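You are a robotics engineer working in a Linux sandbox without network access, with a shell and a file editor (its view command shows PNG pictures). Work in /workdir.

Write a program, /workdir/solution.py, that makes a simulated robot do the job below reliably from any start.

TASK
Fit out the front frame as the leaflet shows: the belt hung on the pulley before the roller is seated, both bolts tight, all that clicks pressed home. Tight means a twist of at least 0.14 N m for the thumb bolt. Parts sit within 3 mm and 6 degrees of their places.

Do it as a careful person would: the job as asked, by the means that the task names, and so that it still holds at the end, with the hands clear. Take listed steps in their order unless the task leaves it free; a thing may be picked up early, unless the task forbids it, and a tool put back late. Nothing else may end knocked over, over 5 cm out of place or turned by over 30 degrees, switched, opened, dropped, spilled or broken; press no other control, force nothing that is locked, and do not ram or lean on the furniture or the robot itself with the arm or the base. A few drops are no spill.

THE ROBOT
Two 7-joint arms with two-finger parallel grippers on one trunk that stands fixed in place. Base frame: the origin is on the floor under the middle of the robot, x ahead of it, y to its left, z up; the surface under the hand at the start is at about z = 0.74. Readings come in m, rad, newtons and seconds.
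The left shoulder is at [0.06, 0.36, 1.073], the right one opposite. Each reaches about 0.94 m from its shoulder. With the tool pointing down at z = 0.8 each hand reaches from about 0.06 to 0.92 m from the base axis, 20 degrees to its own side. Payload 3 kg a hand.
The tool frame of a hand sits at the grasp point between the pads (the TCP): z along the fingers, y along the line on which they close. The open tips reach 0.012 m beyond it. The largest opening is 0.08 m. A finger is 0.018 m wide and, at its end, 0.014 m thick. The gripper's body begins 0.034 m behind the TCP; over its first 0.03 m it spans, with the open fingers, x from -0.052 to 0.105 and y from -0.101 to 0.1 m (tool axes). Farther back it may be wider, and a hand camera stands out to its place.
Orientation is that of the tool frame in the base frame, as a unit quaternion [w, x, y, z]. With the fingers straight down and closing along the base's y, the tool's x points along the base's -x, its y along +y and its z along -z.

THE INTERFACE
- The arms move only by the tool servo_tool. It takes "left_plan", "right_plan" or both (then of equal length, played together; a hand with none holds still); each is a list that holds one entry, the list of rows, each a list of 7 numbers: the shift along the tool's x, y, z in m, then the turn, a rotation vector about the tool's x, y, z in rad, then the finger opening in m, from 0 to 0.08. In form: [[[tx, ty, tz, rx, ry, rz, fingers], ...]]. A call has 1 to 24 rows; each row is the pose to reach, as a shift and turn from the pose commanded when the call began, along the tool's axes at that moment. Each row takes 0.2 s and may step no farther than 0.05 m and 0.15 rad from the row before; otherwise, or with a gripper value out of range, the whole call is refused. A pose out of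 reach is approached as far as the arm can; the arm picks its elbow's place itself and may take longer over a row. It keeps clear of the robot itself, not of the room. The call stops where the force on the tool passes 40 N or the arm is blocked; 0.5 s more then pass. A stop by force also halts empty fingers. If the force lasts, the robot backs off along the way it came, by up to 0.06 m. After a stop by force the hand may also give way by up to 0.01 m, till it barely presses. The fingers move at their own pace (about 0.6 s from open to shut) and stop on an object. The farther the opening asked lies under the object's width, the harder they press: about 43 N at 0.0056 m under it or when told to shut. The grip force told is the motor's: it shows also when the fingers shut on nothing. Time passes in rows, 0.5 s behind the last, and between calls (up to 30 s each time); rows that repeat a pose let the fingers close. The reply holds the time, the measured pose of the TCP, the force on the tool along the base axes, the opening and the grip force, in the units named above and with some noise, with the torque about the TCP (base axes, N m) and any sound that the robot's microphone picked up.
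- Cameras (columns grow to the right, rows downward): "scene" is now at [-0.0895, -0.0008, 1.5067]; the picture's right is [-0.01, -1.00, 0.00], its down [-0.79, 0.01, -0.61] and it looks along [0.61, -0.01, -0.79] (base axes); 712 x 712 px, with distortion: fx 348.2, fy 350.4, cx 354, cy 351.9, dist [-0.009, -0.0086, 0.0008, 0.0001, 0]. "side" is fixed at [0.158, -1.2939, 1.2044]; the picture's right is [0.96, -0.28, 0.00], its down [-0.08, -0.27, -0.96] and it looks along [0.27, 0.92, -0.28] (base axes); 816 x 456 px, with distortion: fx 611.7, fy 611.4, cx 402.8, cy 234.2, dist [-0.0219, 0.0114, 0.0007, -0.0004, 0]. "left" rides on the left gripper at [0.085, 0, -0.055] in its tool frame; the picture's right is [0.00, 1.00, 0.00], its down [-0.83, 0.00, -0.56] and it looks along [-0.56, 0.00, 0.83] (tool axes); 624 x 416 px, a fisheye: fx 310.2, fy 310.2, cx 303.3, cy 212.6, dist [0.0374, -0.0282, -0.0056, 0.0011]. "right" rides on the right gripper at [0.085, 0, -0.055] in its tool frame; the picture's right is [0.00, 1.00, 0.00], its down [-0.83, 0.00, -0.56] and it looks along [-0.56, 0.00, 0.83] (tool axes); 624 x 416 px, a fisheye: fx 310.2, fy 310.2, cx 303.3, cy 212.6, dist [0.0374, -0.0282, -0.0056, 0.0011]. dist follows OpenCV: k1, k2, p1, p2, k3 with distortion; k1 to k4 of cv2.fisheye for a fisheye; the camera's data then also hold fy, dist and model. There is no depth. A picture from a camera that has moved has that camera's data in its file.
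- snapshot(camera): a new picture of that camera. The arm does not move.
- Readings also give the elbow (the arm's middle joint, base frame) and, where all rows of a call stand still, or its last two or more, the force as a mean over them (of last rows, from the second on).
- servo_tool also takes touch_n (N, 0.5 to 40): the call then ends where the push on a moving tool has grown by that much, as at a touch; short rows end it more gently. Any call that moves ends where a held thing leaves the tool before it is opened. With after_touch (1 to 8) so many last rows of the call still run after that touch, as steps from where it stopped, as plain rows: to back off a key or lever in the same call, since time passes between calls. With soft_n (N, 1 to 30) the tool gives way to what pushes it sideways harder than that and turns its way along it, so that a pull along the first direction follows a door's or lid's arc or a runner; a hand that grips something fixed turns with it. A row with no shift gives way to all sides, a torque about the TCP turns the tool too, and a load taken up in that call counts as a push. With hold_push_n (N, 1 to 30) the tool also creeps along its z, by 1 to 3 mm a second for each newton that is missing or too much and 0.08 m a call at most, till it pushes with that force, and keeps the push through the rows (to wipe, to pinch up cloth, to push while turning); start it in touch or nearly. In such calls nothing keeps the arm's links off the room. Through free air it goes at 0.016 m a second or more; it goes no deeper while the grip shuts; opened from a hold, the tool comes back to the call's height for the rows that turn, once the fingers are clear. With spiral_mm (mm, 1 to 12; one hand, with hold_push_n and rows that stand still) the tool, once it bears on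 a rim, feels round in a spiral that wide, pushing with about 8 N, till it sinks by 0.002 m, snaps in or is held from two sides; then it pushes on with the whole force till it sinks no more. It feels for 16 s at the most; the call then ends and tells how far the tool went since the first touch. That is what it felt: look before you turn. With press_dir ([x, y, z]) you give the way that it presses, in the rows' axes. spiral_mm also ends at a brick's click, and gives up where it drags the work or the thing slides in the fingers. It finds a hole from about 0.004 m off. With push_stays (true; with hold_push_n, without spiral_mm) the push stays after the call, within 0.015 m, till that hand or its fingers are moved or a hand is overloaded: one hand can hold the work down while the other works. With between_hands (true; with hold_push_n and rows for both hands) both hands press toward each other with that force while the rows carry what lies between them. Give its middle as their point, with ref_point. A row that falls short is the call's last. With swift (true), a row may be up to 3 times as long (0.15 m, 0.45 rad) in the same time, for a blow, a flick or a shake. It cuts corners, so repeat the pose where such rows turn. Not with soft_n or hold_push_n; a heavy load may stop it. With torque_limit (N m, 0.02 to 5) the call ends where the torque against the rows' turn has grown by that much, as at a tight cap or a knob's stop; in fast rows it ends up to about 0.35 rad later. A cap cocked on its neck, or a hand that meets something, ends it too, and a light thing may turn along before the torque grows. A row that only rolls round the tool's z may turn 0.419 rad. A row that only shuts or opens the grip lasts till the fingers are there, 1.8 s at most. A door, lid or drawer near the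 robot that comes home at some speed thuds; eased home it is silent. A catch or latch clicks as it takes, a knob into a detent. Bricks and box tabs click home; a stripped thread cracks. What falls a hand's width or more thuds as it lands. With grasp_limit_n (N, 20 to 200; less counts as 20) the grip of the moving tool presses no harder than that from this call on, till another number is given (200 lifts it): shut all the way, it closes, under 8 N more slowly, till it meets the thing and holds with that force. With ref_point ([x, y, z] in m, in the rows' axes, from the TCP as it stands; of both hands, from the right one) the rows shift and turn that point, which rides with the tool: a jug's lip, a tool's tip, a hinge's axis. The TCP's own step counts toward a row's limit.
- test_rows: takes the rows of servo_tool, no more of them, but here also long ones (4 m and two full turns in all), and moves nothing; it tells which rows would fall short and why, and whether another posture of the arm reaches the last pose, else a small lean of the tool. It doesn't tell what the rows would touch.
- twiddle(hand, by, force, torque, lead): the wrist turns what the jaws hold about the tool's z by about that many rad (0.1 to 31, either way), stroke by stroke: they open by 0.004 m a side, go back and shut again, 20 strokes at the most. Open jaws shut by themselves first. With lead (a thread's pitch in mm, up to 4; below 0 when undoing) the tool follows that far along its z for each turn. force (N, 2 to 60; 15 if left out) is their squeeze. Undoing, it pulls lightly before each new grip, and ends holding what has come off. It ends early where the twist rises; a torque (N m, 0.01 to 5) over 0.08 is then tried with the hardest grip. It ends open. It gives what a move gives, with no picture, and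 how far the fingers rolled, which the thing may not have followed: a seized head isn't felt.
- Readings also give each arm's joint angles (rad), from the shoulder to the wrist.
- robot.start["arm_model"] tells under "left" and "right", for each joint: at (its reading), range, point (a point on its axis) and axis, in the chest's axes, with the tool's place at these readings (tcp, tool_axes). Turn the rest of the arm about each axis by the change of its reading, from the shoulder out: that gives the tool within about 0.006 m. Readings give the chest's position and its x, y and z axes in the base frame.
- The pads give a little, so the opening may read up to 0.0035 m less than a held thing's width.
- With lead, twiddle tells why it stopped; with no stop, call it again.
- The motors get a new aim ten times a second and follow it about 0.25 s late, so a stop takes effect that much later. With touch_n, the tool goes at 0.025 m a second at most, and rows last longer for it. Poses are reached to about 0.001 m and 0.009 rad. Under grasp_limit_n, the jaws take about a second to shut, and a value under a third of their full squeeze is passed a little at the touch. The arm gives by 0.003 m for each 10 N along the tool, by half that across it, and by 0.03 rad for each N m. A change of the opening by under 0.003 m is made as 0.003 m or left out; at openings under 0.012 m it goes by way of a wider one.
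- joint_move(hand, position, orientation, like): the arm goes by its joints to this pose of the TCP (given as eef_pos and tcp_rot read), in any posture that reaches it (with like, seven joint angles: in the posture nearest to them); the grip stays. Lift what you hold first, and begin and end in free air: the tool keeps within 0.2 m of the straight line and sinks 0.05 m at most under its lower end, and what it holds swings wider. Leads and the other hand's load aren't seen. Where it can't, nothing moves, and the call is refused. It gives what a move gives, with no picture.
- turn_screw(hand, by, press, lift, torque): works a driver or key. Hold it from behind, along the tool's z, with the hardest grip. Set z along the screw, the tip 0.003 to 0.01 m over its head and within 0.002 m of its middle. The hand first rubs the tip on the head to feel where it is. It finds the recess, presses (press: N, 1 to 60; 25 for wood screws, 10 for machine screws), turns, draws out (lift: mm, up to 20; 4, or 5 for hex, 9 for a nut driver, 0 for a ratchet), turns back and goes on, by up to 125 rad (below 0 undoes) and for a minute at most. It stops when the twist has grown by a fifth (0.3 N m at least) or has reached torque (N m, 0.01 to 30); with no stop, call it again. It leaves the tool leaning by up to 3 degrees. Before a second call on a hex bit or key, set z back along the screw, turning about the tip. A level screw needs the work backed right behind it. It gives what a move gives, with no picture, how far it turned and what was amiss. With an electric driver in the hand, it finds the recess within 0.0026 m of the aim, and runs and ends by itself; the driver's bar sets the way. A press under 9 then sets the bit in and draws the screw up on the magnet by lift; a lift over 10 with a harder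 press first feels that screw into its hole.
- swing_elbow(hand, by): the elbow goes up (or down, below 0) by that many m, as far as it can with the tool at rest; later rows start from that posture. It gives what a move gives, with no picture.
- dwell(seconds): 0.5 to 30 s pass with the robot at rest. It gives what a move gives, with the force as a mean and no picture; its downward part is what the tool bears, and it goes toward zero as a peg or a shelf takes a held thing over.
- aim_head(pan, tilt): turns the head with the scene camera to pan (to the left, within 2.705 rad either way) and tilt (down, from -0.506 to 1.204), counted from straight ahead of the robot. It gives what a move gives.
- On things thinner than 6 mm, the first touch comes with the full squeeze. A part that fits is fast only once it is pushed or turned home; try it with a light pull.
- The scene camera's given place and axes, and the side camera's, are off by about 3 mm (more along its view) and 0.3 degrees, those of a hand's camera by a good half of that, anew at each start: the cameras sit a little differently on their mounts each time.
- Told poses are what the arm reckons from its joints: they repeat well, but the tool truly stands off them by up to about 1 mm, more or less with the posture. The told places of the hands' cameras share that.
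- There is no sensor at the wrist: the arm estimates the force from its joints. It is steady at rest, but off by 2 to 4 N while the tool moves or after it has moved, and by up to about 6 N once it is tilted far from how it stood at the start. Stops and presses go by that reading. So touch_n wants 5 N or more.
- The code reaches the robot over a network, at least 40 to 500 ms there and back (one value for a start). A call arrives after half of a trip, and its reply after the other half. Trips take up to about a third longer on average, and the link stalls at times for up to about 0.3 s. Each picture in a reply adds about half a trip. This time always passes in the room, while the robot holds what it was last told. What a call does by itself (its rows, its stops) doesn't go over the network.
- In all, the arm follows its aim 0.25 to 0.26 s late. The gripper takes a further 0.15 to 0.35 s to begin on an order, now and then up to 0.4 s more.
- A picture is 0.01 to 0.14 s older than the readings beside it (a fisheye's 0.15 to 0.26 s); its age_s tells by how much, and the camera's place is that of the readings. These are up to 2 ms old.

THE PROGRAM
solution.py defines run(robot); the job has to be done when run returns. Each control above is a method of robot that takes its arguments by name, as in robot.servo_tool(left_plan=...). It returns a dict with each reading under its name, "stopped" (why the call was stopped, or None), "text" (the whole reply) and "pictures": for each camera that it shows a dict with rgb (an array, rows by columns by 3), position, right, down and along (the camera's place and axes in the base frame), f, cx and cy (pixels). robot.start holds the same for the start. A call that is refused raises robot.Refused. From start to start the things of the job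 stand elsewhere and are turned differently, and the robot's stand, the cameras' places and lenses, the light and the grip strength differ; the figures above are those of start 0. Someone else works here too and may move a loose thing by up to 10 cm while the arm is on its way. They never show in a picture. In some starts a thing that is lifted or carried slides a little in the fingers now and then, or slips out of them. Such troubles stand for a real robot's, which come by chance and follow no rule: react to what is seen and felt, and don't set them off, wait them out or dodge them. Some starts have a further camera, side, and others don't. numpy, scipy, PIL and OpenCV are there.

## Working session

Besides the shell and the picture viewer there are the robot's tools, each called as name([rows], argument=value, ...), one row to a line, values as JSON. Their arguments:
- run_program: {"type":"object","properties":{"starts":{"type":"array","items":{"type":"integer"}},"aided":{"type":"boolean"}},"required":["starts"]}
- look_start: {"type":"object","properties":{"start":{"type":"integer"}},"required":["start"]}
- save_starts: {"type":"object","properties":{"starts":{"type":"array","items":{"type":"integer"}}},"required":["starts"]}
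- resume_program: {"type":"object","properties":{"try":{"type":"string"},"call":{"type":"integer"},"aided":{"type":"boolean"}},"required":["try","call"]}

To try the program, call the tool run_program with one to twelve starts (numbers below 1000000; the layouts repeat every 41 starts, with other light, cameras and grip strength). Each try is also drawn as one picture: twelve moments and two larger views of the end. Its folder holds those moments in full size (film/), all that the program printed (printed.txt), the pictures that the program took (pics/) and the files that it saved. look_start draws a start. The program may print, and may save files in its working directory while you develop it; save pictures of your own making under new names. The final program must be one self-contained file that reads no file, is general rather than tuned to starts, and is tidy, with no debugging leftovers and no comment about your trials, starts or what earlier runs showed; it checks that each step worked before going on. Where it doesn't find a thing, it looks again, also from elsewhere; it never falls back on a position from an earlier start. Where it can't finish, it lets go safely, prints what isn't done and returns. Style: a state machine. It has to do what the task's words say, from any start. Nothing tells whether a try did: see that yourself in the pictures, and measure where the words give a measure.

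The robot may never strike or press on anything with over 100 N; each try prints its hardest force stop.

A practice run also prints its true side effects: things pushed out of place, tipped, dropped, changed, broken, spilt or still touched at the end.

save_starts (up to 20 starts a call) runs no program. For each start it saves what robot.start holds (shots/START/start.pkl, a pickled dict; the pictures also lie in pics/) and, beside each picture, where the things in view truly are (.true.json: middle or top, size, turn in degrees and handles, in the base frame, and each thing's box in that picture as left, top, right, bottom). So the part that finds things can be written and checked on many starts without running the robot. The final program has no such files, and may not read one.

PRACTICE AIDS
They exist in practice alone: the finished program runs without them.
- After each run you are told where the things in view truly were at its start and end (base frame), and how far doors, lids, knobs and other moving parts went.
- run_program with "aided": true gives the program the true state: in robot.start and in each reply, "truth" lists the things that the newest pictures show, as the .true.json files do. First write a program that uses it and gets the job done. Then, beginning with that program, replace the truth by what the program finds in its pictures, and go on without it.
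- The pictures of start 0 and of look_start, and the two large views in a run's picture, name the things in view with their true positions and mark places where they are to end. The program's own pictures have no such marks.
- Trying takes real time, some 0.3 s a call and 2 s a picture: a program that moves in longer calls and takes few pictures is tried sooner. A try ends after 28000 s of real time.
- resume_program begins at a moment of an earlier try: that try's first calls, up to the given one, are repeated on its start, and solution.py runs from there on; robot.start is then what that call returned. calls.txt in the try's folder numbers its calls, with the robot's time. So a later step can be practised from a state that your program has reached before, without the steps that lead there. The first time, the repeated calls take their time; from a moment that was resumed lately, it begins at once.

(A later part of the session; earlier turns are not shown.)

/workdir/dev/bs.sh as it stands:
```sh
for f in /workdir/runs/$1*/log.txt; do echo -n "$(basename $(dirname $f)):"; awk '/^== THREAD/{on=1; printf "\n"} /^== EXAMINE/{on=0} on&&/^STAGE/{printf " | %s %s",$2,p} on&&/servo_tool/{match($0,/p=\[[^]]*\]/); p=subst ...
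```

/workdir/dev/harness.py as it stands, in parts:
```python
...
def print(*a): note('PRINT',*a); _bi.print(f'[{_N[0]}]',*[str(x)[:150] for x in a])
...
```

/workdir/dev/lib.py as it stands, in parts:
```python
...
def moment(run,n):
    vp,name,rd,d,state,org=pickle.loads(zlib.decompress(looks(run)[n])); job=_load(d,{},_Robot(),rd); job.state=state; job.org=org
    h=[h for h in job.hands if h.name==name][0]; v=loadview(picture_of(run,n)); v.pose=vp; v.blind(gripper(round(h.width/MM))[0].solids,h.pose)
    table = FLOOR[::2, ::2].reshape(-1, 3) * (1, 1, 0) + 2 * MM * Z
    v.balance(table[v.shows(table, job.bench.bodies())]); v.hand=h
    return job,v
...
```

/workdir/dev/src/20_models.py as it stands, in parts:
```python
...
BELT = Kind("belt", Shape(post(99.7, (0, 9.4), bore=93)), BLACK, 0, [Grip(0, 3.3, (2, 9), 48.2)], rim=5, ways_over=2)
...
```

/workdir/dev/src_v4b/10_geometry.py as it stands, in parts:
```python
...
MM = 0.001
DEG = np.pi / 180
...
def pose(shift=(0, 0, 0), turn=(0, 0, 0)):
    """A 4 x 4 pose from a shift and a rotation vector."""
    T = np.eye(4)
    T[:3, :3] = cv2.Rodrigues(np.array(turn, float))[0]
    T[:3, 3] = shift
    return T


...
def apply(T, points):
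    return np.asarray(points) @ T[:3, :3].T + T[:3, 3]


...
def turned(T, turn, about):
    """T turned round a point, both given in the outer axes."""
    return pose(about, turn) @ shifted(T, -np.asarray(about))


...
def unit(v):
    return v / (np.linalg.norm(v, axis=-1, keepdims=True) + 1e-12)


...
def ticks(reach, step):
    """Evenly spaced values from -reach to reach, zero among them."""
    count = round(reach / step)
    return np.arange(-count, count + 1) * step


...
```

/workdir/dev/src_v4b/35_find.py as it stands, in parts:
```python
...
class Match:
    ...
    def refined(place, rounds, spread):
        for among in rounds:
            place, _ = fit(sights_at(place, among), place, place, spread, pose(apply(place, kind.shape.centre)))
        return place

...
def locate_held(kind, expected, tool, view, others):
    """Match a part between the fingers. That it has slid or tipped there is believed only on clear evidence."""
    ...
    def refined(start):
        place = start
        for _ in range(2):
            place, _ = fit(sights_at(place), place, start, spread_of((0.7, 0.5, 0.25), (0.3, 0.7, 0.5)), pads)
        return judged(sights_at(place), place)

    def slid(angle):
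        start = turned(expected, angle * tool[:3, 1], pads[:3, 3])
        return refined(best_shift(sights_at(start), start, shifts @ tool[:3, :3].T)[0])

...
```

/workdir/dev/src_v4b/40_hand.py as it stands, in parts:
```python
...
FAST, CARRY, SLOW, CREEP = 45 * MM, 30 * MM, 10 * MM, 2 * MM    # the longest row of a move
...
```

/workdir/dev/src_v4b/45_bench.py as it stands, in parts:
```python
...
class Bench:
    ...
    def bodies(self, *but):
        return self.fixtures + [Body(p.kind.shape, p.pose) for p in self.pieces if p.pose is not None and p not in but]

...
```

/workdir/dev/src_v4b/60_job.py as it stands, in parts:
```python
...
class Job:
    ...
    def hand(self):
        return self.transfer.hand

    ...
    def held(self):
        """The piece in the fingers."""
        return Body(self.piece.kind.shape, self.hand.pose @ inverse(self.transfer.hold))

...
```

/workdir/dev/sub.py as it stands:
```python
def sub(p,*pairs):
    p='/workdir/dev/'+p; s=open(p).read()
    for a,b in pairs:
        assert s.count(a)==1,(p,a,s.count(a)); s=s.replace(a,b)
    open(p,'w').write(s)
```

```bash
cd /workdir/dev; ./bs.sh 041
```

```text
041_start27:
 | threaded [-132.3,-176,76.2] B[-180,-164,69] y-179.00 t90 | open [-132.3,-176,76.3] B[-180,-164,62] y178.00 t88 | back [-132.6,-181.2,81.4] B[-179,-165,63] y179.00 t89 | back [-133.5,-187.2,87.5] B[-185,-164,60] y-180.00 t90 | end [-137.2,-225.6,125.1] B[-186,-164,60] y-179.00 t90
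041_start38:
 | threaded [-131,-177.1,75.4] B[-178,-164,70] y1.00 t89 | open [-131,-177.1,75.4] B[-178,-164,63] y0.00 t90 | back [-131.9,-182.2,81.3] B[-178,-164,63] y-2.00 t91 | back [-132.2,-188.2,86.8] B[-190,-165,60] y1.00 t90 | end [-136.8,-226.4,124.8] B[-187,-165,60] y1.00 t90
041_start44:
 | threaded [-131.2,-176,75.9] B[-179,-163,70] y1.00 t90 | open [-130.8,-176.3,75.7] B[-178,-163,63] y3.00 t89 | back [-132.6,-182.2,81.4] B[-179,-163,62] y0.00 t90 | back [-132.1,-187.1,86.8] B[-183,-163,60] y0.00 t90 | end [-136.2,-225.7,124.5] B[-187,-163,60] y0.00 t90
041_start45:
 | threaded [-131,-175.5,76.1] B[-178,-163,71] y170.00 t89 | open [-130.9,-175.5,76.1] B[-178,-164,63] y163.00 t88 | back [-132,-180.7,81.4] B[-177,-165,64] y166.00 t88 | back [-132.2,-185.9,86.7] B[-176,-168,66] y161.00 t87 | end [-137,-223.5,125.3] B[-187,-168,59] y177.00 t90
041_start46:
 TOUCH B[294,-414,27] y83.00 t5 B[291,-417,4] y82.00 t0
 | threaded [-131.8,-174.5,77.3] B[-180,-163,70] y-179.00 t91 | open [-131.7,-174.8,77.7] B[-187,-158,62] y-178.00 t94 | back [-132.5,-180.3,82.8] B[-187,-158,62] y-178.00 t95 | back [-133.7,-186.1,88.1] B[-187,-158,62] y-178.00 t95 | end [-136.9,-225,125.4] B[-187,-158,62] y-178.00 t95
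041_start47:
 | threaded [-131.9,-171.1,76.8] B[-179,-161,69] y5.00 t89 | open [-130.6,-171.3,77] B[-178,-158,65] y5.00 t93 | back [-132.8,-176.7,82.5] B[-187,-158,62] y5.00 t93 | back [-133.9,-182,87.7] B[-187,-158,62] y5.00 t94 | end [-137.6,-220.3,126] B[-187,-158,62] y5.00 t94
041_start48:
 | threaded [-131,-176,74.7] B[-179,-163,69] y0.00 t90 | open [-130.7,-176.2,74.9] B[-179,-163,62] y2.00 t89 | back [-131.9,-182,80.5] B[-188,-163,60] y2.00 t90 | back [-132.6,-187.6,86.6] B[-187,-163,60] y2.00 t90 | end [-136.7,-225.9,124.8] B[-187,-163,60] y2.00 t90
041_start68:
 | threaded [-130.6,-176.1,76.3] B[-179,-164,70] y0.00 t90 | open [-130.8,-175.7,75.6] B[-179,-164,62] y3.00 t89 | back [-132.4,-181.7,81.4] B[-179,-164,62] y0.00 t90 | back [-132.7,-186.9,87.3] B[-186,-164,60] y0.00 t90 | end [-136.6,-225,125.1] B[-187,-164,60] y0.00 t90
```

```bash
cd /workdir/dev && ./f.sh 041_start47 27 40 230; echo; ./f.sh 041_start45 88 96 230; echo; ./f.sh 041_start46 28 38 230;  ./f.sh 041_start46 122 129 230; grep -n "def locate_held" -A32 src/35_find.py
```

```text
TRUE drive roller [-187,0,73] yaw -90 tilt 0
TRUE ribbed belt [-160,-385,4] yaw -80 tilt 0
seen [-0.6,0,0.1,0,-0,-0] 1.85 0.80
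== GRASP belt 
#28 right r20 tn8 p=[-170.5,-431.8,16.7] F=[1,3,0] w=19.8 g=0 
#29 right r6 p=[-170.4,-431.8,16.8] F=[1,2,1] w=2.7 g=29 
== CARRY belt 
#30 right r6 p=[-170.3,-432,41.9] F=[1,2,-2] w=2.7 g=28 
#31 right r24 p=[-141.4,-290.6,109.1] F=[-1,-1,1] w=2.7 g=28 
#32 right r9 p=[-145.5,-254.4,83.2] F=[-3,1,2] w=2.7 g=28 
TRUE drive roller [-187,0,73] yaw -90 tilt 0
TRUE ribbed belt [-193,-252,75] yaw 11 tilt 90
held 0.70 [0.1,-0.1,-0.2] 1.53 [4.1,-2.9,-0.3] 1.53 [4.1,-2.9,-0.3]
== THREAD belt 
#34 right r24 tn8 p=[-142.5,-200.9,84.6] F=[-3,0,1] w=2.7 g=28 
#35 right r24 tn8 p=[-132.2,-170.9,79.5] F=[-2,-1,2] w=2.7 g=28 
#36 right r4 tn8 p=[-131.9,-171.1,76.8] F=[-1,0,3] w=2.7 g=27 
== RELEASE belt 
STAGE threaded
TRUE drive roller [-187,0,73] yaw -90 tilt 0
TRUE ribbed belt [-179,-161,69] yaw 5 tilt 89
#38 right r6 p=[-130.6,-171.3,77] F=[2,1,3] w=6.1 g=0 
STAGE open
TRUE drive roller [-187,0,73] yaw -90 tilt 0
TRUE ribbed belt [-178,-158,65] yaw 5 tilt 93
#40 right r4 p=[-132.8,-176.7,82.5] F=[-3,2,0] w=6.8 g=0 
STAGE back


#88 right r18 p=[-146,-254.1,84.9] F=[1,0,-2] w=2.5 g=28 
TRUE drive roller [-187,0,73] yaw -90 tilt 0
TRUE ribbed belt [-195,-249,79] yaw -171 tilt 90
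held 1.58 [-0.5,-0.3,-1] 1.60 [0,-2,-0.2] 1.61 [-1,-3.1,3.5]
== THREAD belt 
#90 right r24 tn8 p=[-139.9,-202.5,83.5] F=[0,0,-2] w=2.5 g=28 
#91 right r24 tn8 p=[-130.8,-175.5,76.8] F=[0,-1,-2] w=2.5 g=28 
#92 right r3 tn8 p=[-131,-175.5,76.1] F=[0,-1,-1] w=2.5 g=28 
== RELEASE belt 
STAGE threaded
TRUE drive roller [-187,0,73] yaw -90 tilt 0
TRUE ribbed belt [-178,-163,71] yaw 170 tilt 89
#94 right r6 p=[-130.9,-175.5,76.1] F=[0,-1,-1] w=6.8 g=0 
STAGE open
TRUE drive roller [-187,0,73] yaw -90 tilt 0
TRUE ribbed belt [-178,-164,63] yaw 163 tilt 88
#96 right r4 p=[-132,-180.7,81.4] F=[0,-2,-1] w=6.8 g=0 
STAGE back


#28 right r20 tn8 p=[-197.9,-430.7,16.9] F=[1,-2,2] w=20.3 g=0 
#29 right r6 p=[-197.9,-430.7,16.9] F=[0,-2,2] w=2.6 g=33 
== CARRY belt 
#30 right r6 p=[-198.4,-430.4,41.6] F=[0,-3,-2] w=2.6 g=33 
#31 right r24 p=[-148.1,-308.2,110.6] F=[0,-2,-2] w=2.6 g=33 
#32 right r9 p=[-145,-254.5,84.1] F=[-2,-1,0] w=2.6 g=33 
TRUE drive roller [-187,0,73] yaw -90 tilt 0
TRUE ribbed belt [-193,-250,76] yaw 11 tilt 89
held 1.08 [0.6,-0.1,0.3] 1.48 [3.8,-4.1,0.3] 1.49 [2.2,-4.1,3.7]
== THREAD belt 
#34 right r24 tn8 p=[-142.3,-200.1,83.6] F=[0,-2,-1] w=2.6 g=33 
#35 right r24 tn8 p=[-134.5,-189.5,83.3] F=[0,0,0] w=2.6 g=33  9: TOUCH
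PRINT belt,thread: it caught on its way
== CARRY belt 
#36 right r13 p=[-139,-250.5,85.5] F=[-1,0,1] w=2.6 g=33 
PRINT belt,carry: the arm did not arrive
== CARRY belt 
#37 right r24 p=[261.1,-347.5,106.8] F=[-1,0,-3] w=2.6 g=33 
#38 right r9 p=[298.5,-369.2,42.6] F=[0,0,-1] w=2.6 g=33 

TRUE drive roller [-187,0,73] yaw -90 tilt 0
TRUE ribbed belt [-194,-249,78] yaw -171 tilt 91
held 1.22 [0.7,0.2,1] 1.51 [3,-2.9,0.4] 1.51 [3,-2.9,0.4]
== THREAD belt 
#123 right r24 tn8 p=[-141.5,-201.7,85] F=[-2,-1,-1] w=2.6 g=33 
#124 right r24 tn8 p=[-131.7,-174.5,79.1] F=[-2,0,-1] w=2.6 g=33 
#125 right r3 tn8 p=[-131.8,-174.5,77.3] F=[-1,0,0] w=2.6 g=33 
== RELEASE belt 
STAGE threaded
TRUE drive roller [-187,0,73] yaw -90 tilt 0
TRUE ribbed belt [-180,-163,70] yaw -179 tilt 91
#127 right r6 p=[-131.7,-174.8,77.7] F=[3,-2,2] w=6.6 g=0 
STAGE open
TRUE drive roller [-187,0,73] yaw -90 tilt 0
TRUE ribbed belt [-187,-158,62] yaw -178 tilt 94
#129 right r4 p=[-132.5,-180.3,82.8] F=[-1,1,0] w=6.9 g=0 
STAGE back

291:def locate_held(kind, expected, tool, view, others):
292-    """Match a part between the fingers. That it has slid or tipped there is believed only on clear evidence."""
293-    def sights_at(T):
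294-        return sights_of(Body(kind.shape, T), [view], others, kind.colour)
295-
296-    def refined(start):
297-        place = start
298-        for _ in range(2):
299-            place, _ = fit(sights_at(place), place, start, spread_of((0.7, 0.5, 0.25), (0.3, 0.7, 0.5)), pads)
300-        return judged(sights_at(place), place)
301-
302-    def slid(angle):
303-        start = turned(expected, angle * tool[:3, 1], pads[:3, 3])
304-        return refined(best_shift(sights_at(start), start, shifts @ tool[:3, :3].T)[0])
305-
306-    pads, shifts = tool @ pose(3 * MM * Z), grid(ticks(6, 1), ticks(0.7, 0.7), ticks(6, 1)) * MM
307-    shifts = shifts[np.linalg.norm(shifts, axis=1) < 6.2 * MM]
308-    matches = [refined(expected), slid(0), max(map(slid, ticks(25, 5) * DEG), key=attrgetter("score"))]
309-    note("held", *[x for m in matches for x in (m.score, np.array(p6(inverse(pads) @ m.pose @ inverse(expected) @ pads))[[0, 2, 4]].tolist())])  #DBG
310-    locate_held.dbg = matches  #DBG
311-    return matches[np.argmax([match.score - doubt for match, doubt in zip(matches, (0, 0.3, 0.5))])]
```

```bash
cd /workdir/dev && cat drops.py; grep -h -B1 "^held" ../runs/0{38,40,41}*/log.txt | grep -A1 "ribbed" | grep -v "^--" | paste - - | sed -E 's/ +/ /g; s/\.0\b//g' | cut -c1-190
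```

```text
from lib import *
import lib; lib.note=lambda *a:0
KINDS={k.name:k for k,_ in STEPS}
def cases(runs):
    for run in runs:
        for name,ns,ms,point,last in pickle.load(open(rundir(run)+'/drops.pkl','rb')): yield run,KINDS[name],ns,ms,point,last
def load_case(run,ms):
    jv=[moment(run,n) for n in ms]; return jv[-1][0],[v for _,v in jv]
def label(im,t):
    im=np.ascontiguousarray(im); cv2.putText(im,t,(3,14),0,.45,(255,0,255),1,cv2.LINE_AA); return im
def show(v,kind,c,bodies,size,gain=1.3): return overlay(v,bodies,min(8,size*v.pixel_size(c)/kind.shape.radius/2.5),c,gain,(size,size),mask=False)
 TRUE ribbed belt [-193, -249, 76] yaw 8.00 tilt 90 [0.746, 0.886]	held 1.70 [0.4, 0.2, 0.5] 1.70 [0.1, 1, 0.2] 1.70 [0.1, 1, 0.2]
 TRUE ribbed belt [-194, -250, 79] yaw 9.00 tilt 90 [0.753, 0.884]	held 1.55 [-0.9, -0.3, -1.2] 1.60 [-0.2, -3, 0.1] 1.60 [-0.2, -3, 0.1]
 TRUE ribbed belt [-193, -250, 76] yaw 10.00 tilt 90 [0.757, 0.875]	held 1.55 [1, 0, 0.1] 1.57 [2.1, -0.9, 0.2] 1.57 [2.1, -0.9, 0.2]
 TRUE ribbed belt [-194, -250, 78] yaw 8.00 tilt 90 [0.756, 0.881]	held 1.56 [-0.6, -0.2, -0.3] 1.60 [-0.1, -1.9, 0.5] 1.60 [-0.1, -1.9, 0.5]
 TRUE ribbed belt [-194, -252, 76] yaw 12.00 tilt 89 [0.76, 0.873]	held 0.87 [0, 0, -0.1] 1.53 [3.8, -3, 0.2] 1.53 [3.8, -3, 0.2]
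 TRUE ribbed belt [-194, -252, 76] yaw 11.00 tilt 90 [0.747, 0.885]	held 1.22 [0.6, -0, 0.5] 1.63 [3, -2.9, -0.1] 1.63 [3, -2.9, -0.1]
 TRUE ribbed belt [-194, -249, 79] yaw 8.00 tilt 90 [0.756, 0.881]	held 1.58 [-0.9, -0.3, -0.5] 1.61 [-1.1, -1.1, -0] 1.61 [-1.1, -1.1, -0]
 TRUE ribbed belt [-194, -248, 76] yaw 8.00 tilt 90 [0.755, 0.878]	held 1.68 [-0.4, 0.1, 0.4] 1.66 [-1, 1, 0.1] 1.66 [-1, 1, 0.1]
 TRUE ribbed belt [-195, -249, 76] yaw 9.00 tilt 90 [0.746, 0.886]	held 1.57 [0.7, 0.2, 0.6] 1.56 [0.9, 1.1, -0] 1.56 [2.6, 1.1, -3.5]
 TRUE ribbed belt [-192, -251, 77] yaw 11.00 tilt 89 [0.764, 0.87]	held 1.31 [0, -0.1, 0.5] 1.65 [1.9, -3, -0] 1.65 [1.9, -3, -0]
 TRUE ribbed belt [-193, -251, 77] yaw 9.00 tilt 90 [0.755, 0.879]	held 1.65 [0, 0, 0.2] 1.65 [0, 0, 0.2] 1.65 [0, 0, 0.2]
 TRUE ribbed belt [-194, -250, 79] yaw 8.00 tilt 90 [0.748, 0.889]	held 1.47 [-0.9, -0.3, -1.2] 1.60 [-1.2, -2, 0.1] 1.60 [-1.2, -2, 0.1]
 TRUE ribbed belt [-193, -249, 77] yaw 8.00 tilt 90 [0.747, 0.888]	held 1.64 [-0.6, 0, 0.2] 1.64 [-1.2, 0.9, -0] 1.64 [-1.2, 0.9, -0]
 TRUE ribbed belt [-194, -252, 77] yaw 8.00 tilt 90 [0.755, 0.88]	held 1.71 [-0.5, -0.1, -0.2] 1.70 [-0.2, -1, 0.1] 1.70 [-0.2, -1, 0.1]
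 TRUE ribbed belt [-194, -249, 76] yaw -173.00 tilt 90 [0.754, 0.878]	held 1.68 [0.2, 0.1, 0.2] 1.70 [-0.1, 0.9, -0] 1.70 [-0.1, 0.9, -0]
 TRUE ribbed belt [-194, -250, 79] yaw 8.00 tilt 90 [0.748, 0.889]	held 1.57 [-1.3, -0.1, -0.5] 1.57 [-2.2, -0.1, -0.1] 1.57 [-2.2, -0.1, -0.1]
 TRUE ribbed belt [-194, -248, 78] yaw 8.00 tilt 90 [0.748, 0.888]	held 1.61 [-0.8, -0.1, 0] 1.61 [-1.2, -0, 0.2] 1.61 [-1.2, -0, 0.2]
 TRUE ribbed belt [-193, -250, 75] yaw 10.00 tilt 90 [0.756, 0.875]	held 1.65 [0.7, -0.1, -0.1] 1.70 [1.7, -1, 0.1] 1.70 [1.7, -1, 0.1]
 TRUE ribbed belt [-89, -3, 25] yaw -30.00 tilt 2 [0.758, 0.772]	held 1.39 [-0, -0.1, 0] 1.83 [1.8, -3.9, -0.8] 1.83 [1.8, -3.9, -0.8]
 TRUE ribbed belt [-195, -249, 79] yaw -171.00 tilt 90 [0.766, 0.873]	held 1.58 [-0.5, -0.3, -1] 1.60 [0, -2, -0.2] 1.61 [-1, -3.1, 3.5]
 TRUE ribbed belt [328, -324, 24] yaw 130.00 tilt 3 [0.757, 0.771]	held 0.70 [-0.1, -0, -0] 1.60 [0.5, -4, 0.5] 1.60 [0.5, -4, 0.5]
 TRUE ribbed belt [-196, -239, 84] yaw 2.00 tilt 90 [0.753, 0.894]	held 0.14 [0.1, 0, 0.1] 0.41 [-5.5, -2.9, 0.3] 0.82 [-5.8, 1.1, -14.7]
 TRUE ribbed belt [-194, -249, 78] yaw -171.00 tilt 91 [0.748, 0.887]	held 1.22 [0.7, 0.2, 1] 1.51 [3, -2.9, 0.4] 1.51 [3, -2.9, 0.4]
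 TRUE ribbed belt [-193, -252, 75] yaw 11.00 tilt 90 [0.746, 0.884]	held 0.70 [0.1, -0.1, -0.2] 1.53 [4.1, -2.9, -0.3] 1.53 [4.1, -2.9, -0.3]
 TRUE ribbed belt [-193, -249, 79] yaw 8.00 tilt 90 [0.755, 0.882]	held 1.66 [-1.1, -0.2, -0.3] 1.66 [-1.2, -1.9, 0.6] 1.68 [-2.8, -1.2, 3.4]
 TRUE ribbed belt [-194, -251, 78] yaw 9.00 tilt 90 [0.756, 0.88]	held 1.68 [-0.7, -0.3, -0.4] 1.69 [-0.2, -1.9, 0.2] 1.69 [-0.2, -1.9, 0.2]
```

```bash
cd /workdir/dev && cat > ed.py <<'E'
from sub import sub
sub('src/35_find.py',
('''    """Match a part between the fingers. That it has slid or tipped there is believed only on clear evidence."""''',
'''    """Match a part between the fingers. That it has slid or tipped there is believed only on clear evidence.
    The belt, being held by its thin wall, may also droop."""'''),
('''    matches = [refined(expected), slid(0), max(map(slid, ticks(25, 5) * DEG), key=attrgetter("score"))]
''','''    droops = np.outer(ticks(6, 1.5) * DEG if kind is BELT else 0, np.cross(expected[:3, 2], tool[:3, 1]))
    groups = [refined(turned(expected, droop, pads[:3, 3])) for droop in droops], [slid(0)], map(slid, ticks(25, 5) * DEG)
    matches = [max(group, key=attrgetter("score")) for group in groups]
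'''))
E
python ed.py; cat lib.py | head -50
```

```text
import glob,json,time,pickle,geo,sys
from geo import save,tile
for _f in sorted(glob.glob('/workdir/dev/src/*.py')): exec(compile(open(_f).read(),_f,'exec'))
np.set_printoptions(precision=2,suppress=True,linewidth=170)
def loadview(f):
    v=View(geo.load(f)); v.name=f; return v
def note(*a): print(*[f"{x:.2f}" if isinstance(x,(float,np.floating)) else x for x in a])
def mark(*a): pass
def p6(T): return np.round(np.r_[T[:3,3]/MM,rotvec(T)/DEG],2)
def overlay(v,bodies,k=1,crop=None,gain=1.0,size=None,mask=True,others=()):
    im=v.rgb*gain
    if mask: im=im*(0.6+0.4*v.usable[...,None])+(1-v.usable[...,None])*np.array([40,0,40])
    im=cv2.resize((255*np.clip(im/255,0,1)**0.8).astype(np.uint8),None,fx=k,fy=k,interpolation=cv2.INTER_CUBIC)
    for b in bodies:
        sp=2**round(np.log2(v.pixel_size(b.centre if crop is None else np.array(crop))*6/k/MM))*MM
        P=apply(b.pose,b.shape.outline(apply(b.back,v.eye),sp)[0]); P=P[~hidden(v.eye,P,[o for o in bodies if o is not b],0.0001)]
        for u in v.project(P):
            cv2.circle(im,tuple(np.round(((u+.5)*k-.5)*16).astype(int).tolist()),9,(255,255,0),-1,cv2.LINE_AA,4)
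    if crop is not None:
        u=np.clip((v.project(np.array(crop))*k).astype(int),0,np.array(im.shape[1::-1])); w,h=size or (400,400)
        im=np.pad(im,((h,h),(w,w),(0,0)))[u[1]+h//2:u[1]+h//2+h,u[0]+w//2:u[0]+w//2+w]
    return im[::-1,::-1].copy() if v.fisheye else im.copy()
def shot_truth(s):
    T={}
    for f in glob.glob(f'/workdir/shots/{s%41}/pics/*.true.json'):
        j=json.load(open(f)); j=j if isinstance(j,list) else j['things']
        for t in j: T[(t['name'],round(t['centre'][1],3))]=t
    T=list(T.values()); r=[t for t in T if 'roller' in t['name']][0]['centre']
    return np.array([r[0]+.187,r[1],.74]),T
def survey_views(run):
    lf,out=pickle.load(open(f'/workdir/runs/{run}/survey.pkl','rb'))
    bench=Bench(); bench.fixtures+=[Body(ROLLER.shape,ROLLER.stands[0]),Body(LEAFLET_STAND,lf)]
    views=[]
    for f,(n,vp,hp) in zip(geo.pics(run,'[lr]*')[2:],out):
        v=loadview(f); v.pose=vp; v.blind(gripper(80)[0].solids,hp)
        table = FLOOR[::2, ::2].reshape(-1, 3) * (1, 1, 0) + 2 * MM * Z
        v.balance(table[v.shows(table, bench.bodies())]); views.append(v)
    sv=loadview(geo.pics(run,'scene')[-1]); Camera(find_frame(sv),spread_of((3,3,5),.3)).register(sv,bench.bodies()[1:])
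    oth=bench.bodies()[:-1]; t=time.time()
    a=nudge(LEAFLET,find_leaflet(sv),[sv],oth,42*MM,12*DEG); t1=time.time(); b=nudge(LEAFLET,a,views[:4]+[sv],oth,15*MM,3*DEG)
    print('leaflet',p6(a),p6(b),t1-t,time.time()-t1); bench.fixtures[-1]=Body(LEAFLET_STAND,b)
    return bench,views
def truth_err(s,kind,T):
    o,tr=shot_truth(s); c=[t for t in tr if kind.name.split()[-1] == t['name'].split()[-1]]
    if not c: return None
    t=min(c,key=lambda t:np.linalg.norm((np.array(t['centre'])-o-T[:3,3])[:2]))
    return np.round(np.r_[(T[:3,3]-np.array(t['centre'])+o)[:2]/MM, 0 if kind.ways_round==0 else (rotvec(T)[2]/DEG-t['yaw']-90+90)%180-90],1)
LENS=pose([.085,0,-.055])@pose(turn=-np.arcsin(.559)*Y)@pose(turn=np.pi/2*Z)
def old_survey(run):
    import os
```

```bash
cd /workdir/dev && grep -n "def moment" -A16 lib.py; cat > t61.py <<'E'
from drops import *
import re
for f in sorted(glob.glob('/workdir/runs/038*/log.txt')+glob.glob('/workdir/runs/04[01]*/log.txt')+glob.glob('/workdir/runs/039*/log.txt')):
    run=f.split('/')[-2]; L=open(f).read().split('\n'); st=''; tr=''
    for l in L:
        if l.startswith('=='): st=l; tr=''
        m=re.match(r'\s+#(\d+) snapshot',l)
        if m: n=int(m.group(1))
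        if 'TRUE ribbed' in l: tr=l.split('belt')[1].split(' [0.')[0]
        if l.startswith('held') and st.startswith('== CARRY belt'):
            job,v=moment(run,n)
            if job.transfer.aside: continue
            e=job.held.pose; t=time.time(); m=locate_held(BELT,e,job.hand.pose,v,job.bench.bodies())
            a=m.pose[:3,2]*np.sign(m.pose[1,2])
            print(run,n,(apply(m.pose,BELT.shape.centre)/MM).round(1),'yaw %.1f'%(np.arctan2(-a[0],a[1])/DEG),[round(float(x.score),2) for x in locate_held.dbg],[x is m for x in locate_held.dbg].index(True),'|',tr.replace('.0,',',').replace('.00',''),'%.1fs'%(time.time()-t))
E
OMP_NUM_THREADS=1 python t61.py
```

```text
93:def moment(run,n):
94-    vp,name,rd,d,state,org=pickle.loads(zlib.decompress(looks(run)[n])); job=_load(d,{},_Robot(),rd); job.state=state; job.org=org
95-    h=[h for h in job.hands if h.name==name][0]; v=loadview(picture_of(run,n)); v.pose=vp; v.blind(gripper(round(h.width/MM))[0].solids,h.pose)
96-    table = FLOOR[::2, ::2].reshape(-1, 3) * (1, 1, 0) + 2 * MM * Z
97-    v.balance(table[v.shows(table, job.bench.bodies())]); v.hand=h
98-    return job,v
99-def true_pose(job,kind,near):
100-    c=[t for t in job.readings.get('truth') or () if t['name'].split()[-1]==kind.name.split()[-1]]
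101-    if c:
102-        t=min(c,key=lambda t:np.linalg.norm(np.array(t['centre'])-job.org-near[:3,3])); return (np.array(t['centre'])-job.org),t['yaw'],t['tilt']
103-def raw_view(run,n,org=(.5,-.015,.74),w=80,bodies=()):
104-    v=loadview(picture_of(run,n)); B=Bench().bodies()+list(bodies); cam=Camera(pose(org),spread_of((1.5,1.5,3),.2)); cam.spread[:6,:6]=spread_of(1,.05)
105-    v.blind(gripper(w)[0].solids,v.told@inverse(LENS)); cam.register(v,B[1:])
106-    table = FLOOR[::2, ::2].reshape(-1, 3) * (1, 1, 0) + 2 * MM * Z
107-    v.balance(table[v.shows(table,B)]); return v
108-Bench.first=lambda s,kind: next(p for p in s.pieces if p.kind is kind)
038_start41 408 [-192.4 -249.8   76.2] yaw 7.6 [1.7, 1.7, 1.7] 0 |  [-193, -249, 76.0] yaw 8 tilt 90 1.5s
038_start45 391 [-194.7 -249.8   77.6] yaw 8.8 [1.56, 1.6, 1.6] 0 |  [-194, -250, 79.0] yaw 9 tilt 90 1.5s
038_start46 325 [-192.6 -251.    76.2] yaw 8.8 [1.56, 1.58, 1.58] 0 |  [-193, -250, 76.0] yaw 10 tilt 90 1.5s
038_start49 297 [-194.1 -249.8   77.8] yaw 9.1 [1.59, 1.6, 1.6] 0 |  [-194, -250, 78.0] yaw 8 tilt 90 1.4s
038_start50 279 [-193.9 -252.6   76.2] yaw 10.1 [1.51, 1.52, 1.52] 0 |  [-194, -252, 76.0] yaw 12 tilt 89 1.6s
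038_start51 333 [-193.3 -253.    76.1] yaw 10.7 [1.62, 1.62, 1.62] 0 |  [-194, -252, 76.0] yaw 11 tilt 90 1.5s
038_start54 336 [-193.8 -249.3   78.2] yaw 8.9 [1.6, 1.62, 1.62] 0 |  [-194, -249, 79.0] yaw 8 tilt 90 1.5s
038_start55 277 [-193.4 -249.3   76.4] yaw 7.2 [1.69, 1.68, 1.68] 0 |  [-194, -248, 76.0] yaw 8 tilt 90 1.5s
038_start57 343 [-194.3 -250.1   76. ] yaw 8.1 [1.55, 1.57, 1.57] 0 |  [-195, -249, 76.0] yaw 9 tilt 90 1.5s
038_start59 265 [-191.9 -251.    76.7] yaw 10.6 [1.66, 1.65, 1.65] 0 |  [-192, -251, 77.0] yaw 11 tilt 89 1.4s
040_start27 33 [-193.1 -251.    76.3] yaw 8.3 [1.65, 1.65, 1.65] 0 |  [-193, -251, 77.0] yaw 9 tilt 90 1.6s
040_start38 32 [-193.8 -250.1   77.7] yaw 8.3 [1.48, 1.61, 1.61] 0 |  [-194, -250, 79.0] yaw 8 tilt 90 1.5s
040_start44 36 [-193.4 -249.2   76.7] yaw 7.0 [1.66, 1.63, 1.63] 0 |  [-193, -249, 77.0] yaw 8 tilt 90 1.6s
040_start68 33 [-193.1 -251.9   77.2] yaw 8.8 [1.7, 1.7, 1.7] 0 |  [-194, -252, 77.0] yaw 8 tilt 90 1.7s
041_start27 50 [-194.  -249.5   76. ] yaw 8.0 [1.68, 1.67, 1.67] 0 |  [-194, -249, 76.0] yaw -173 tilt 90 1.7s
041_start38 32 [-193.6 -250.3   78.1] yaw 8.2 [1.56, 1.61, 1.61] 0 |  [-194, -250, 79.0] yaw 8 tilt 90 1.6s
041_start44 43 [-194.  -249.3   77.8] yaw 7.9 [1.62, 1.61, 1.61] 0 |  [-194, -248, 78.0] yaw 8 tilt 90 1.7s
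041_start45 31 [-192.7 -251.1   74.9] yaw 8.7 [1.66, 1.69, 1.69] 0 |  [-193, -250, 75.0] yaw 10 tilt 90 1.6s
041_start45 89 [-194.9 -249.8   78.8] yaw 9.5 [1.62, 1.6, 1.61] 0 |  [-195, -249, 79.0] yaw -171 tilt 90 1.6s
041_start46 33 [-192.4 -251.    75.6] yaw 11.3 [1.51, 1.48, 1.49] 0 |  [-193, -250, 76.0] yaw 11 tilt 89 1.5s
041_start46 91 [-192.8 -244.5   77. ] yaw 2.1 [0.59, 0.41, 0.84] 0 |  [-196, -239, 84.0] yaw 2 tilt 90 1.5s
041_start46 122 [-193.3 -250.3   77.7] yaw 9.5 [1.55, 1.53, 1.53] 0 |  [-194, -249, 78.0] yaw -171 tilt 91 1.6s
041_start47 33 [-193.5 -252.3   75.3] yaw 10.6 [1.49, 1.57, 1.57] 0 |  [-193, -252, 75.0] yaw 11 tilt 90 1.5s
041_start48 36 [-192.8 -248.9   78.1] yaw 7.9 [1.63, 1.66, 1.67] 0 |  [-193, -249, 79.0] yaw 8 tilt 90 1.5s
041_start68 33 [-193.9 -251.2   77.5] yaw 8.6 [1.69, 1.69, 1.69] 0 |  [-194, -251, 78.0] yaw 9 tilt 90 1.5s
```

```bash
cd /workdir/dev && cat > ed.py <<'E'
from sub import sub
sub('src/35_find.py',
('''    droops = np.outer(ticks(6, 1.5) * DEG if kind is BELT else 0, np.cross(expected[:3, 2], tool[:3, 1]))
    groups = [refined(turned(expected, droop, pads[:3, 3])) for droop in droops], [slid(0)], map(slid, ticks(25, 5) * DEG)
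''','''    droops = np.arange(0, 6, 1.25) if kind is BELT else np.zeros(1)
    groups = map(drooping, droops * DEG), [slid(0)], map(slid, ticks(25, 5) * DEG)
'''),
('''    def slid(angle):
        start = turned(expected, angle * tool''','''    def drooping(angle):
        return refined(turned(expected, angle * unit(np.cross(expected[:3, 2], (expected - pads)[:3, 3])), pads[:3, 3]))

    def slid(angle):
        start = turned(expected, angle * tool'''))
E
python ed.py; grep -n "def unit" -A3 src/10_geometry.py; OMP_NUM_THREADS=1 python t61.py | grep -E "start(46|47|50|51|59)"; ./f.sh 041_start27 24 32 200
```

```text
103:def unit(v):
104-    return v / (np.linalg.norm(v, axis=-1, keepdims=True) + 1e-12)
105-
106-
038_start46 325 [-192.9 -250.8   76. ] yaw 8.0 [1.55, 1.58, 1.58] 0 |  [-193, -250, 76.0] yaw 10 tilt 90 1.2s
038_start50 279 [-193.2 -254.7   76.5] yaw 7.8 [0.84, 1.52, 1.52] 1 |  [-194, -252, 76.0] yaw 12 tilt 89 1.2s
038_start51 333 [-193.  -254.9   76.3] yaw 7.9 [1.21, 1.62, 1.62] 1 |  [-194, -252, 76.0] yaw 11 tilt 90 1.2s
038_start59 265 [-191.5 -252.8   77. ] yaw 8.1 [1.29, 1.65, 1.65] 1 |  [-192, -251, 77.0] yaw 11 tilt 89 1.2s
041_start46 33 [-191.3 -253.7   76.1] yaw 8.2 [1.06, 1.48, 1.49] 1 |  [-193, -250, 76.0] yaw 11 tilt 89 1.3s
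041_start46 91 [-194.7 -245.2   82.8] yaw 9.6 [0.29, 0.41, 0.84] 2 |  [-196, -239, 84.0] yaw 2 tilt 90 1.3s
041_start46 122 [-192.3 -252.4   78.4] yaw 7.6 [1.22, 1.53, 1.53] 1 |  [-194, -249, 78.0] yaw -171 tilt 91 1.4s
041_start47 33 [-192.8 -254.4   75.2] yaw 7.8 [0.71, 1.57, 1.57] 1 |  [-193, -252, 75.0] yaw 11 tilt 90 1.3s
#24 left r16 p=[-149.8,605.7,403.8] F=[0,-1,1] w=80.1 g=0 
== APPROACH belt  | right cost 0.53 piece [-179.1,-376,0.1,-0,0,0] hold [48.2,2.1,16.6,-35.2,35.2,84.9] open 20 way 2 
#26 right r14 p=[-189.2,-423.1,86.6] F=[-1,-2,0] w=80.1 g=0 
TRUE drive roller [-187,0,73] yaw -90 tilt 0
TRUE ribbed belt [-179,-377,4] yaw -95 tilt 0
seen [-2,1.2,0,0,-0,-0] 1.86 0.77
== GRASP belt 
#28 right r20 tn8 p=[-190.9,-422.2,23.4] F=[-1,-1,3] w=20.2 g=0  18: TOUCH
PRINT belt,grasp: the hand met something on its way down
#29 right r6 p=[-190.9,-422.1,23.4] F=[-1,-1,3] w=20.2 g=0 
== EXAMINE belt 
#30 right r10 p=[-191.6,-422,87.2] F=[-2,-1,0] w=20.2 g=0 
#32 right r9 p=[-186.4,-373.7,119.2] F=[-2,0,1] w=79.7 g=0 
```

```bash
cd /workdir/dev && cat > ed.py <<'E'
from sub import sub
sub('src/35_find.py',
('''    droops = np.arange(0, 6, 1.25) if kind is BELT else np.zeros(1)
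    groups = map(drooping, droops * DEG), [slid(0)], map(slid, ticks(25, 5) * DEG)
''','''    cants = np.arange(0, 6, 1.25) * DEG if kind is BELT else [0]
    groups = map(canted, cants), [slid(0)], map(slid, ticks(25, 5) * DEG)
'''),
('''    def drooping(angle):
        return refined(turned(expected, angle * unit(np.cross(expected[:3, 2], (expected - pads)[:3, 3])), pads[:3, 3]))
''','''    def canted(angle):
        return refined(turned(expected, angle * unit(np.cross((expected - pads)[:3, 3], expected[:3, 2])), pads[:3, 3]))
'''),("The belt, being held by its thin wall, may also droop.","The belt, which is pinched at the edge of its wall, may also cant toward the hand."))
E
python ed.py; OMP_NUM_THREADS=1 python t61.py | grep -E "start(46|47|50|51|59)"; cat ../runs/039_start65/printed.txt; cat ../runs/039_start67/printed.txt;  cat ../runs/039_start56/printed.txt; head -5 ../runs/039_start65/calls.txt
```

```text
038_start46 325 [-192.9 -250.8   76. ] yaw 8.0 [1.55, 1.58, 1.58] 0 |  [-193, -250, 76.0] yaw 10 tilt 90 1.3s
038_start50 279 [-193.7 -252.6   76.4] yaw 10.6 [1.52, 1.52, 1.52] 0 |  [-194, -252, 76.0] yaw 12 tilt 89 1.2s
038_start51 333 [-193.4 -253.    76. ] yaw 10.5 [1.63, 1.62, 1.62] 0 |  [-194, -252, 76.0] yaw 11 tilt 90 1.1s
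038_start59 265 [-192.1 -250.9   76.6] yaw 10.4 [1.68, 1.65, 1.65] 0 |  [-192, -251, 77.0] yaw 11 tilt 89 1.2s
041_start46 33 [-192.3 -251.1   75.7] yaw 11.7 [1.52, 1.48, 1.49] 0 |  [-193, -250, 76.0] yaw 11 tilt 89 1.2s
041_start46 91 [-194.7 -245.2   82.8] yaw 9.6 [0.13, 0.41, 0.84] 2 |  [-196, -239, 84.0] yaw 2 tilt 90 1.2s
041_start46 122 [-193.1 -250.4   77.9] yaw 10.0 [1.51, 1.53, 1.53] 0 |  [-194, -249, 78.0] yaw -171 tilt 91 1.3s
041_start47 33 [-193.1 -252.5   75.4] yaw 11.1 [1.52, 1.57, 1.57] 0 |  [-193, -252, 75.0] yaw 11 tilt 90 1.3s
power module, carry: stopped in row 8 (right hand): the held thing left the tool; the commanded pose is now the measured one
cord grommet, lower: it does not sink into its seat
cord grommet, lower: it does not sink into its seat
cord grommet, lower: it does not sink into its seat
cord grommet, lower: it does not sink into its seat
bumper, carry: stopped in row 10 (right hand): the held thing left the tool; the commanded pose is now the measured one
All parts are fitted.
hood: not home
All parts are fitted.
motor pad, grasp: the fingers closed to 21 mm
cord grommet, lower: it does not sink into its seat
All parts are fitted.
1 4.6 s servo_tool
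2 8.6 s servo_tool
3 9.0 s snapshot
4 12.7 s test_rows
5 17.5 s servo_tool
```

```bash
cd /workdir/dev && python build.py skip=module,capacitor,pad,sensor,switch stop=roller CAP=450
```

```text
2646 lines
```

run_program(starts=[65,56,67,68], aided=true)

```text
start 65: the program ran to its end; ended at 458 s after 154 calls; force stops 0; side effects: none; picture: runs/042_start65/film.png
truly, at the start (base frame, m): drive roller middle [0.313, -0.015, 0.813], turned -90.0 degrees; ribbed belt middle [0.307, -0.373, 0.744], turned -92.0 degrees; frame wheel middle [0.44, 0.39, 0.769], turned -90.0 degrees; motor pad middle [0.574, 0.357, 0.749], turned -86.0 degrees; frame wheel middle [0.44, -0.42, 0.769], turned -90.0 degrees; motor pad middle [0.595, -0.445, 0.749], turned -53.0 degrees; finned power module middle [0.313, 0.364, 0.755], turned -82.0 degrees; capacitor middle [0.382, 0.399, 0.758], turned -101.0 degrees; cord grommet middle [0.358, 0.263, 0.751], turned 2.0 degrees; wheel hood middle [0.453, 0.292, 0.754], turned -126.0 degrees; deck cushion middle [0.597, 0.257, 0.747], turned -122.0 degrees; corner bumper middle [0.716, 0.291, 0.75], turned -80.0 degrees; thumb bolt middle [0.525, 0.39, 0.763], turned -90.0 degrees; wheel hood middle [0.435, -0.32, 0.754], turned -62.0 degrees; deck cushion middle [0.653, -0.224, 0.747], turned -82.0 degrees; corner bumper middle [0.657, -0.318, 0.75], turned -107.0 degrees
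truly, at the end (base frame, m): drive roller middle [0.313, -0.015, 0.813], turned -90.0 degrees; ribbed belt middle [0.313, -0.178, 0.8], turned 0.0 degrees; frame wheel middle [0.54, 0.226, 0.785], turned -90.0 degrees; motor pad middle [0.574, 0.357, 0.749], turned -86.0 degrees; frame wheel middle [0.541, -0.255, 0.785], turned -90.0 degrees; motor pad middle [0.595, -0.445, 0.749], turned -53.0 degrees; finned power module middle [0.313, 0.364, 0.755], turned -82.0 degrees; capacitor middle [0.382, 0.399, 0.758], turned -101.0 degrees; cord grommet middle [0.6, -0.015, 0.809], turned -89.0 degrees; wheel hood middle [0.54, 0.226, 0.804], turned -90.0 degrees; corner bumper middle [0.716, 0.291, 0.75], turned -80.0 degrees; thumb bolt middle [0.525, 0.39, 0.763], turned -90.0 degrees; wheel hood middle [0.54, -0.256, 0.804], turned -90.0 degrees; deck cushion middle [0.653, -0.224, 0.747], turned -82.0 degrees; corner bumper middle [0.657, -0.318, 0.75], turned -107.0 degrees; thumb bolt middle [0.525, -0.42, 0.763], turned -90.0 degrees
[154] stopped as set
calls 154 clock 457.0 wall 346 cpu 40

start 56: the program ran to its end; ended at 599 s after 204 calls; force stops 0; side effects: none; picture: runs/042_start56/film.png
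truly, at the start (base frame, m): drive roller middle [0.313, -0.015, 0.813], turned -90.0 degrees; ribbed belt middle [0.311, -0.397, 0.744], turned -98.0 degrees; frame wheel middle [0.44, 0.39, 0.769], turned -90.0 degrees; motor pad middle [0.595, 0.332, 0.749], turned -110.0 degrees; frame wheel middle [0.44, -0.42, 0.769], turned -90.0 degrees; motor pad middle [0.609, -0.393, 0.749], turned -63.0 degrees; finned power module middle [0.304, 0.362, 0.755], turned -86.0 degrees; capacitor middle [0.375, 0.396, 0.758], turned -89.0 degrees; cord grommet middle [0.349, 0.189, 0.751], turned -7.0 degrees; wheel hood middle [0.443, 0.313, 0.754], turned -93.0 degrees; deck cushion middle [0.524, 0.267, 0.747], turned -99.0 degrees; corner bumper middle [0.692, 0.278, 0.75], turned -59.0 degrees; thumb bolt middle [0.525, 0.39, 0.763], turned -90.0 degrees; wheel hood middle [0.444, -0.329, 0.754], turned -103.0 degrees; deck cushion middle [0.614, -0.282, 0.747], turned -96.0 degrees; corner bumper middle [0.68, -0.311, 0.75], turned -95.0 degrees
truly, at the end (base frame, m): drive roller middle [0.313, -0.015, 0.813], turned -90.0 degrees; ribbed belt middle [0.313, -0.179, 0.8], turned 1.0 degrees; frame wheel middle [0.539, 0.226, 0.785], turned -90.0 degrees; motor pad middle [0.595, 0.332, 0.749], turned -110.0 degrees; frame wheel middle [0.541, -0.256, 0.785], turned -90.0 degrees; motor pad middle [0.609, -0.393, 0.749], turned -63.0 degrees; finned power module middle [0.304, 0.362, 0.755], turned -86.0 degrees; capacitor middle [0.375, 0.396, 0.758], turned -89.0 degrees; cord grommet middle [0.599, -0.015, 0.809], turned 90.0 degrees; wheel hood middle [0.54, 0.226, 0.804], turned -90.0 degrees; deck cushion middle [0.524, 0.267, 0.747], turned -99.0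 degrees; corner bumper middle [0.692, 0.278, 0.75], turned -59.0 degrees; thumb bolt middle [0.525, 0.39, 0.763], turned -90.0 degrees; wheel hood middle [0.54, -0.256, 0.804], turned -90.0 degrees; deck cushion middle [0.614, -0.282, 0.747], turned -96.0 degrees; corner bumper middle [0.68, -0.311, 0.75], turned -95.0 degrees
[204] stopped as set
calls 204 clock 598.4 wall 465 cpu 72

start 67: the program ran to its end; ended at 1136 s after 381 calls; force stops 0; side effects: none; picture: runs/042_start67/film.png
truly, at the start (base frame, m): drive roller middle [0.313, -0.015, 0.813], turned -90.0 degrees; ribbed belt middle [0.323, -0.392, 0.744], turned -106.0 degrees; frame wheel middle [0.44, 0.39, 0.769], turned -90.0 degrees; motor pad middle [0.59, 0.326, 0.749], turned -61.0 degrees; frame wheel middle [0.44, -0.42, 0.769], turned -90.0 degrees; motor pad middle [0.687, -0.413, 0.749], turned -106.0 degrees; finned power module middle [0.295, 0.349, 0.755], turned -84.0 degrees; capacitor middle [0.363, 0.335, 0.758], turned -111.0 degrees; cord grommet middle [0.335, 0.174, 0.751], turned -14.0 degrees; wheel hood middle [0.443, 0.314, 0.754], turned -106.0 degrees; deck cushion middle [0.52, 0.272, 0.747], turned -99.0 degrees; corner bumper middle [0.612, 0.245, 0.75], turned -106.0 degrees; thumb bolt middle [0.525, 0.39, 0.763], turned -90.0 degrees; wheel hood middle [0.461, -0.336, 0.754], turned -90.0 degrees; deck cushion middle [0.529, -0.348, 0.747], turned -94.0 degrees; corner bumper middle [0.625, -0.369, 0.75], turned -91.0 degrees
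truly, at the end (base frame, m): drive roller middle [0.313, -0.015, 0.813], turned -90.0 degrees; ribbed belt middle [0.313, -0.178, 0.8], turned 1.0 degrees; frame wheel middle [0.541, 0.226, 0.785], turned -90.0 degrees; motor pad middle [0.59, 0.326, 0.749], turned -61.0 degrees; frame wheel middle [0.54, -0.255, 0.785], turned -90.0 degrees; motor pad middle [0.687, -0.413, 0.749], turned -106.0 degrees; finned power module middle [0.295, 0.349, 0.755], turned -84.0 degrees; capacitor middle [0.363, 0.335, 0.758], turned -111.0 degrees; cord grommet middle [0.6, -0.014, 0.809], turned 90.0 degrees; wheel hood middle [0.54, 0.226, 0.804], turned -90.0 degrees; deck cushion middle [0.52, 0.272, 0.747], turned -99.0 degrees; corner bumper middle [0.612, 0.245, 0.75], turned -106.0 degrees; thumb bolt middle [0.525, 0.39, 0.763], turned -90.0 degrees; wheel hood middle [0.54, -0.256, 0.804], turned -90.0 degrees; deck cushion middle [0.529, -0.348, 0.747], turned -94.0 degrees; corner bumper middle [0.625, -0.369, 0.75], turned -91.0 degrees
[192] cord grommet, grasp: the fingers closed to 4 mm
[381] stopped as set
calls 381 clock 1135.7 wall 934 cpu 301

start 68: the program ran to its end; ended at 521 s after 202 calls; force stops 0; side effects: none; picture: runs/042_start68/film.png
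truly, at the start (base frame, m): drive roller middle [0.463, 0.035, 0.813], turned -90.0 degrees; ribbed belt middle [0.471, -0.342, 0.744], turned -95.0 degrees; frame wheel middle [0.59, 0.44, 0.769], turned -90.0 degrees; motor pad middle [0.82, 0.38, 0.749], turned -56.0 degrees; frame wheel middle [0.59, -0.37, 0.769], turned -90.0 degrees; motor pad middle [0.769, -0.36, 0.749], turned -127.0 degrees; finned power module middle [0.459, 0.409, 0.755], turned -76.0 degrees; capacitor middle [0.534, 0.458, 0.758], turned -94.0 degrees; cord grommet middle [0.445, 0.259, 0.751], turned -17.0 degrees; wheel hood middle [0.593, 0.359, 0.754], turned -81.0 degrees; deck cushion middle [0.658, 0.307, 0.747], turned -82.0 degrees; corner bumper middle [0.734, 0.362, 0.75], turned -67.0 degrees; thumb bolt middle [0.675, 0.44, 0.763], turned -90.0 degrees; wheel hood middle [0.594, -0.304, 0.754], turned -81.0 degrees; deck cushion middle [0.607, -0.247, 0.747], turned -84.0 degrees; corner bumper middle [0.79, -0.29, 0.75], turned -61.0 degrees
truly, at the end (base frame, m): drive roller middle [0.463, 0.035, 0.813], turned -90.0 degrees; ribbed belt middle [0.463, -0.128, 0.799], turned 0.0 degrees; frame wheel middle [0.69, 0.276, 0.785], turned -90.0 degrees; motor pad middle [0.82, 0.38, 0.749], turned -56.0 degrees; frame wheel middle [0.69, -0.206, 0.785], turned -90.0 degrees; motor pad middle [0.769, -0.36, 0.749], turned -127.0 degrees; finned power module middle [0.459, 0.409, 0.755], turned -76.0 degrees; capacitor middle [0.534, 0.458, 0.758], turned -94.0 degrees; cord grommet middle [0.749, 0.035, 0.809], turned 90.0 degrees; wheel hood middle [0.69, 0.276, 0.804], turned -90.0 degrees; deck cushion middle [0.658, 0.307, 0.747], turned -82.0 degrees; corner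 bumper middle [0.734, 0.362, 0.75], turned -67.0 degrees; thumb bolt middle [0.675, 0.44, 0.763], turned -90.0 degrees; wheel hood middle [0.69, -0.206, 0.804], turned -90.0 degrees; deck cushion middle [0.607, -0.247, 0.747], turned -84.0 degrees; corner bumper middle [0.79, -0.29, 0.75], turned -61.0 degrees
[202] stopped as set
calls 202 clock 521.0 wall 424 cpu 65
```

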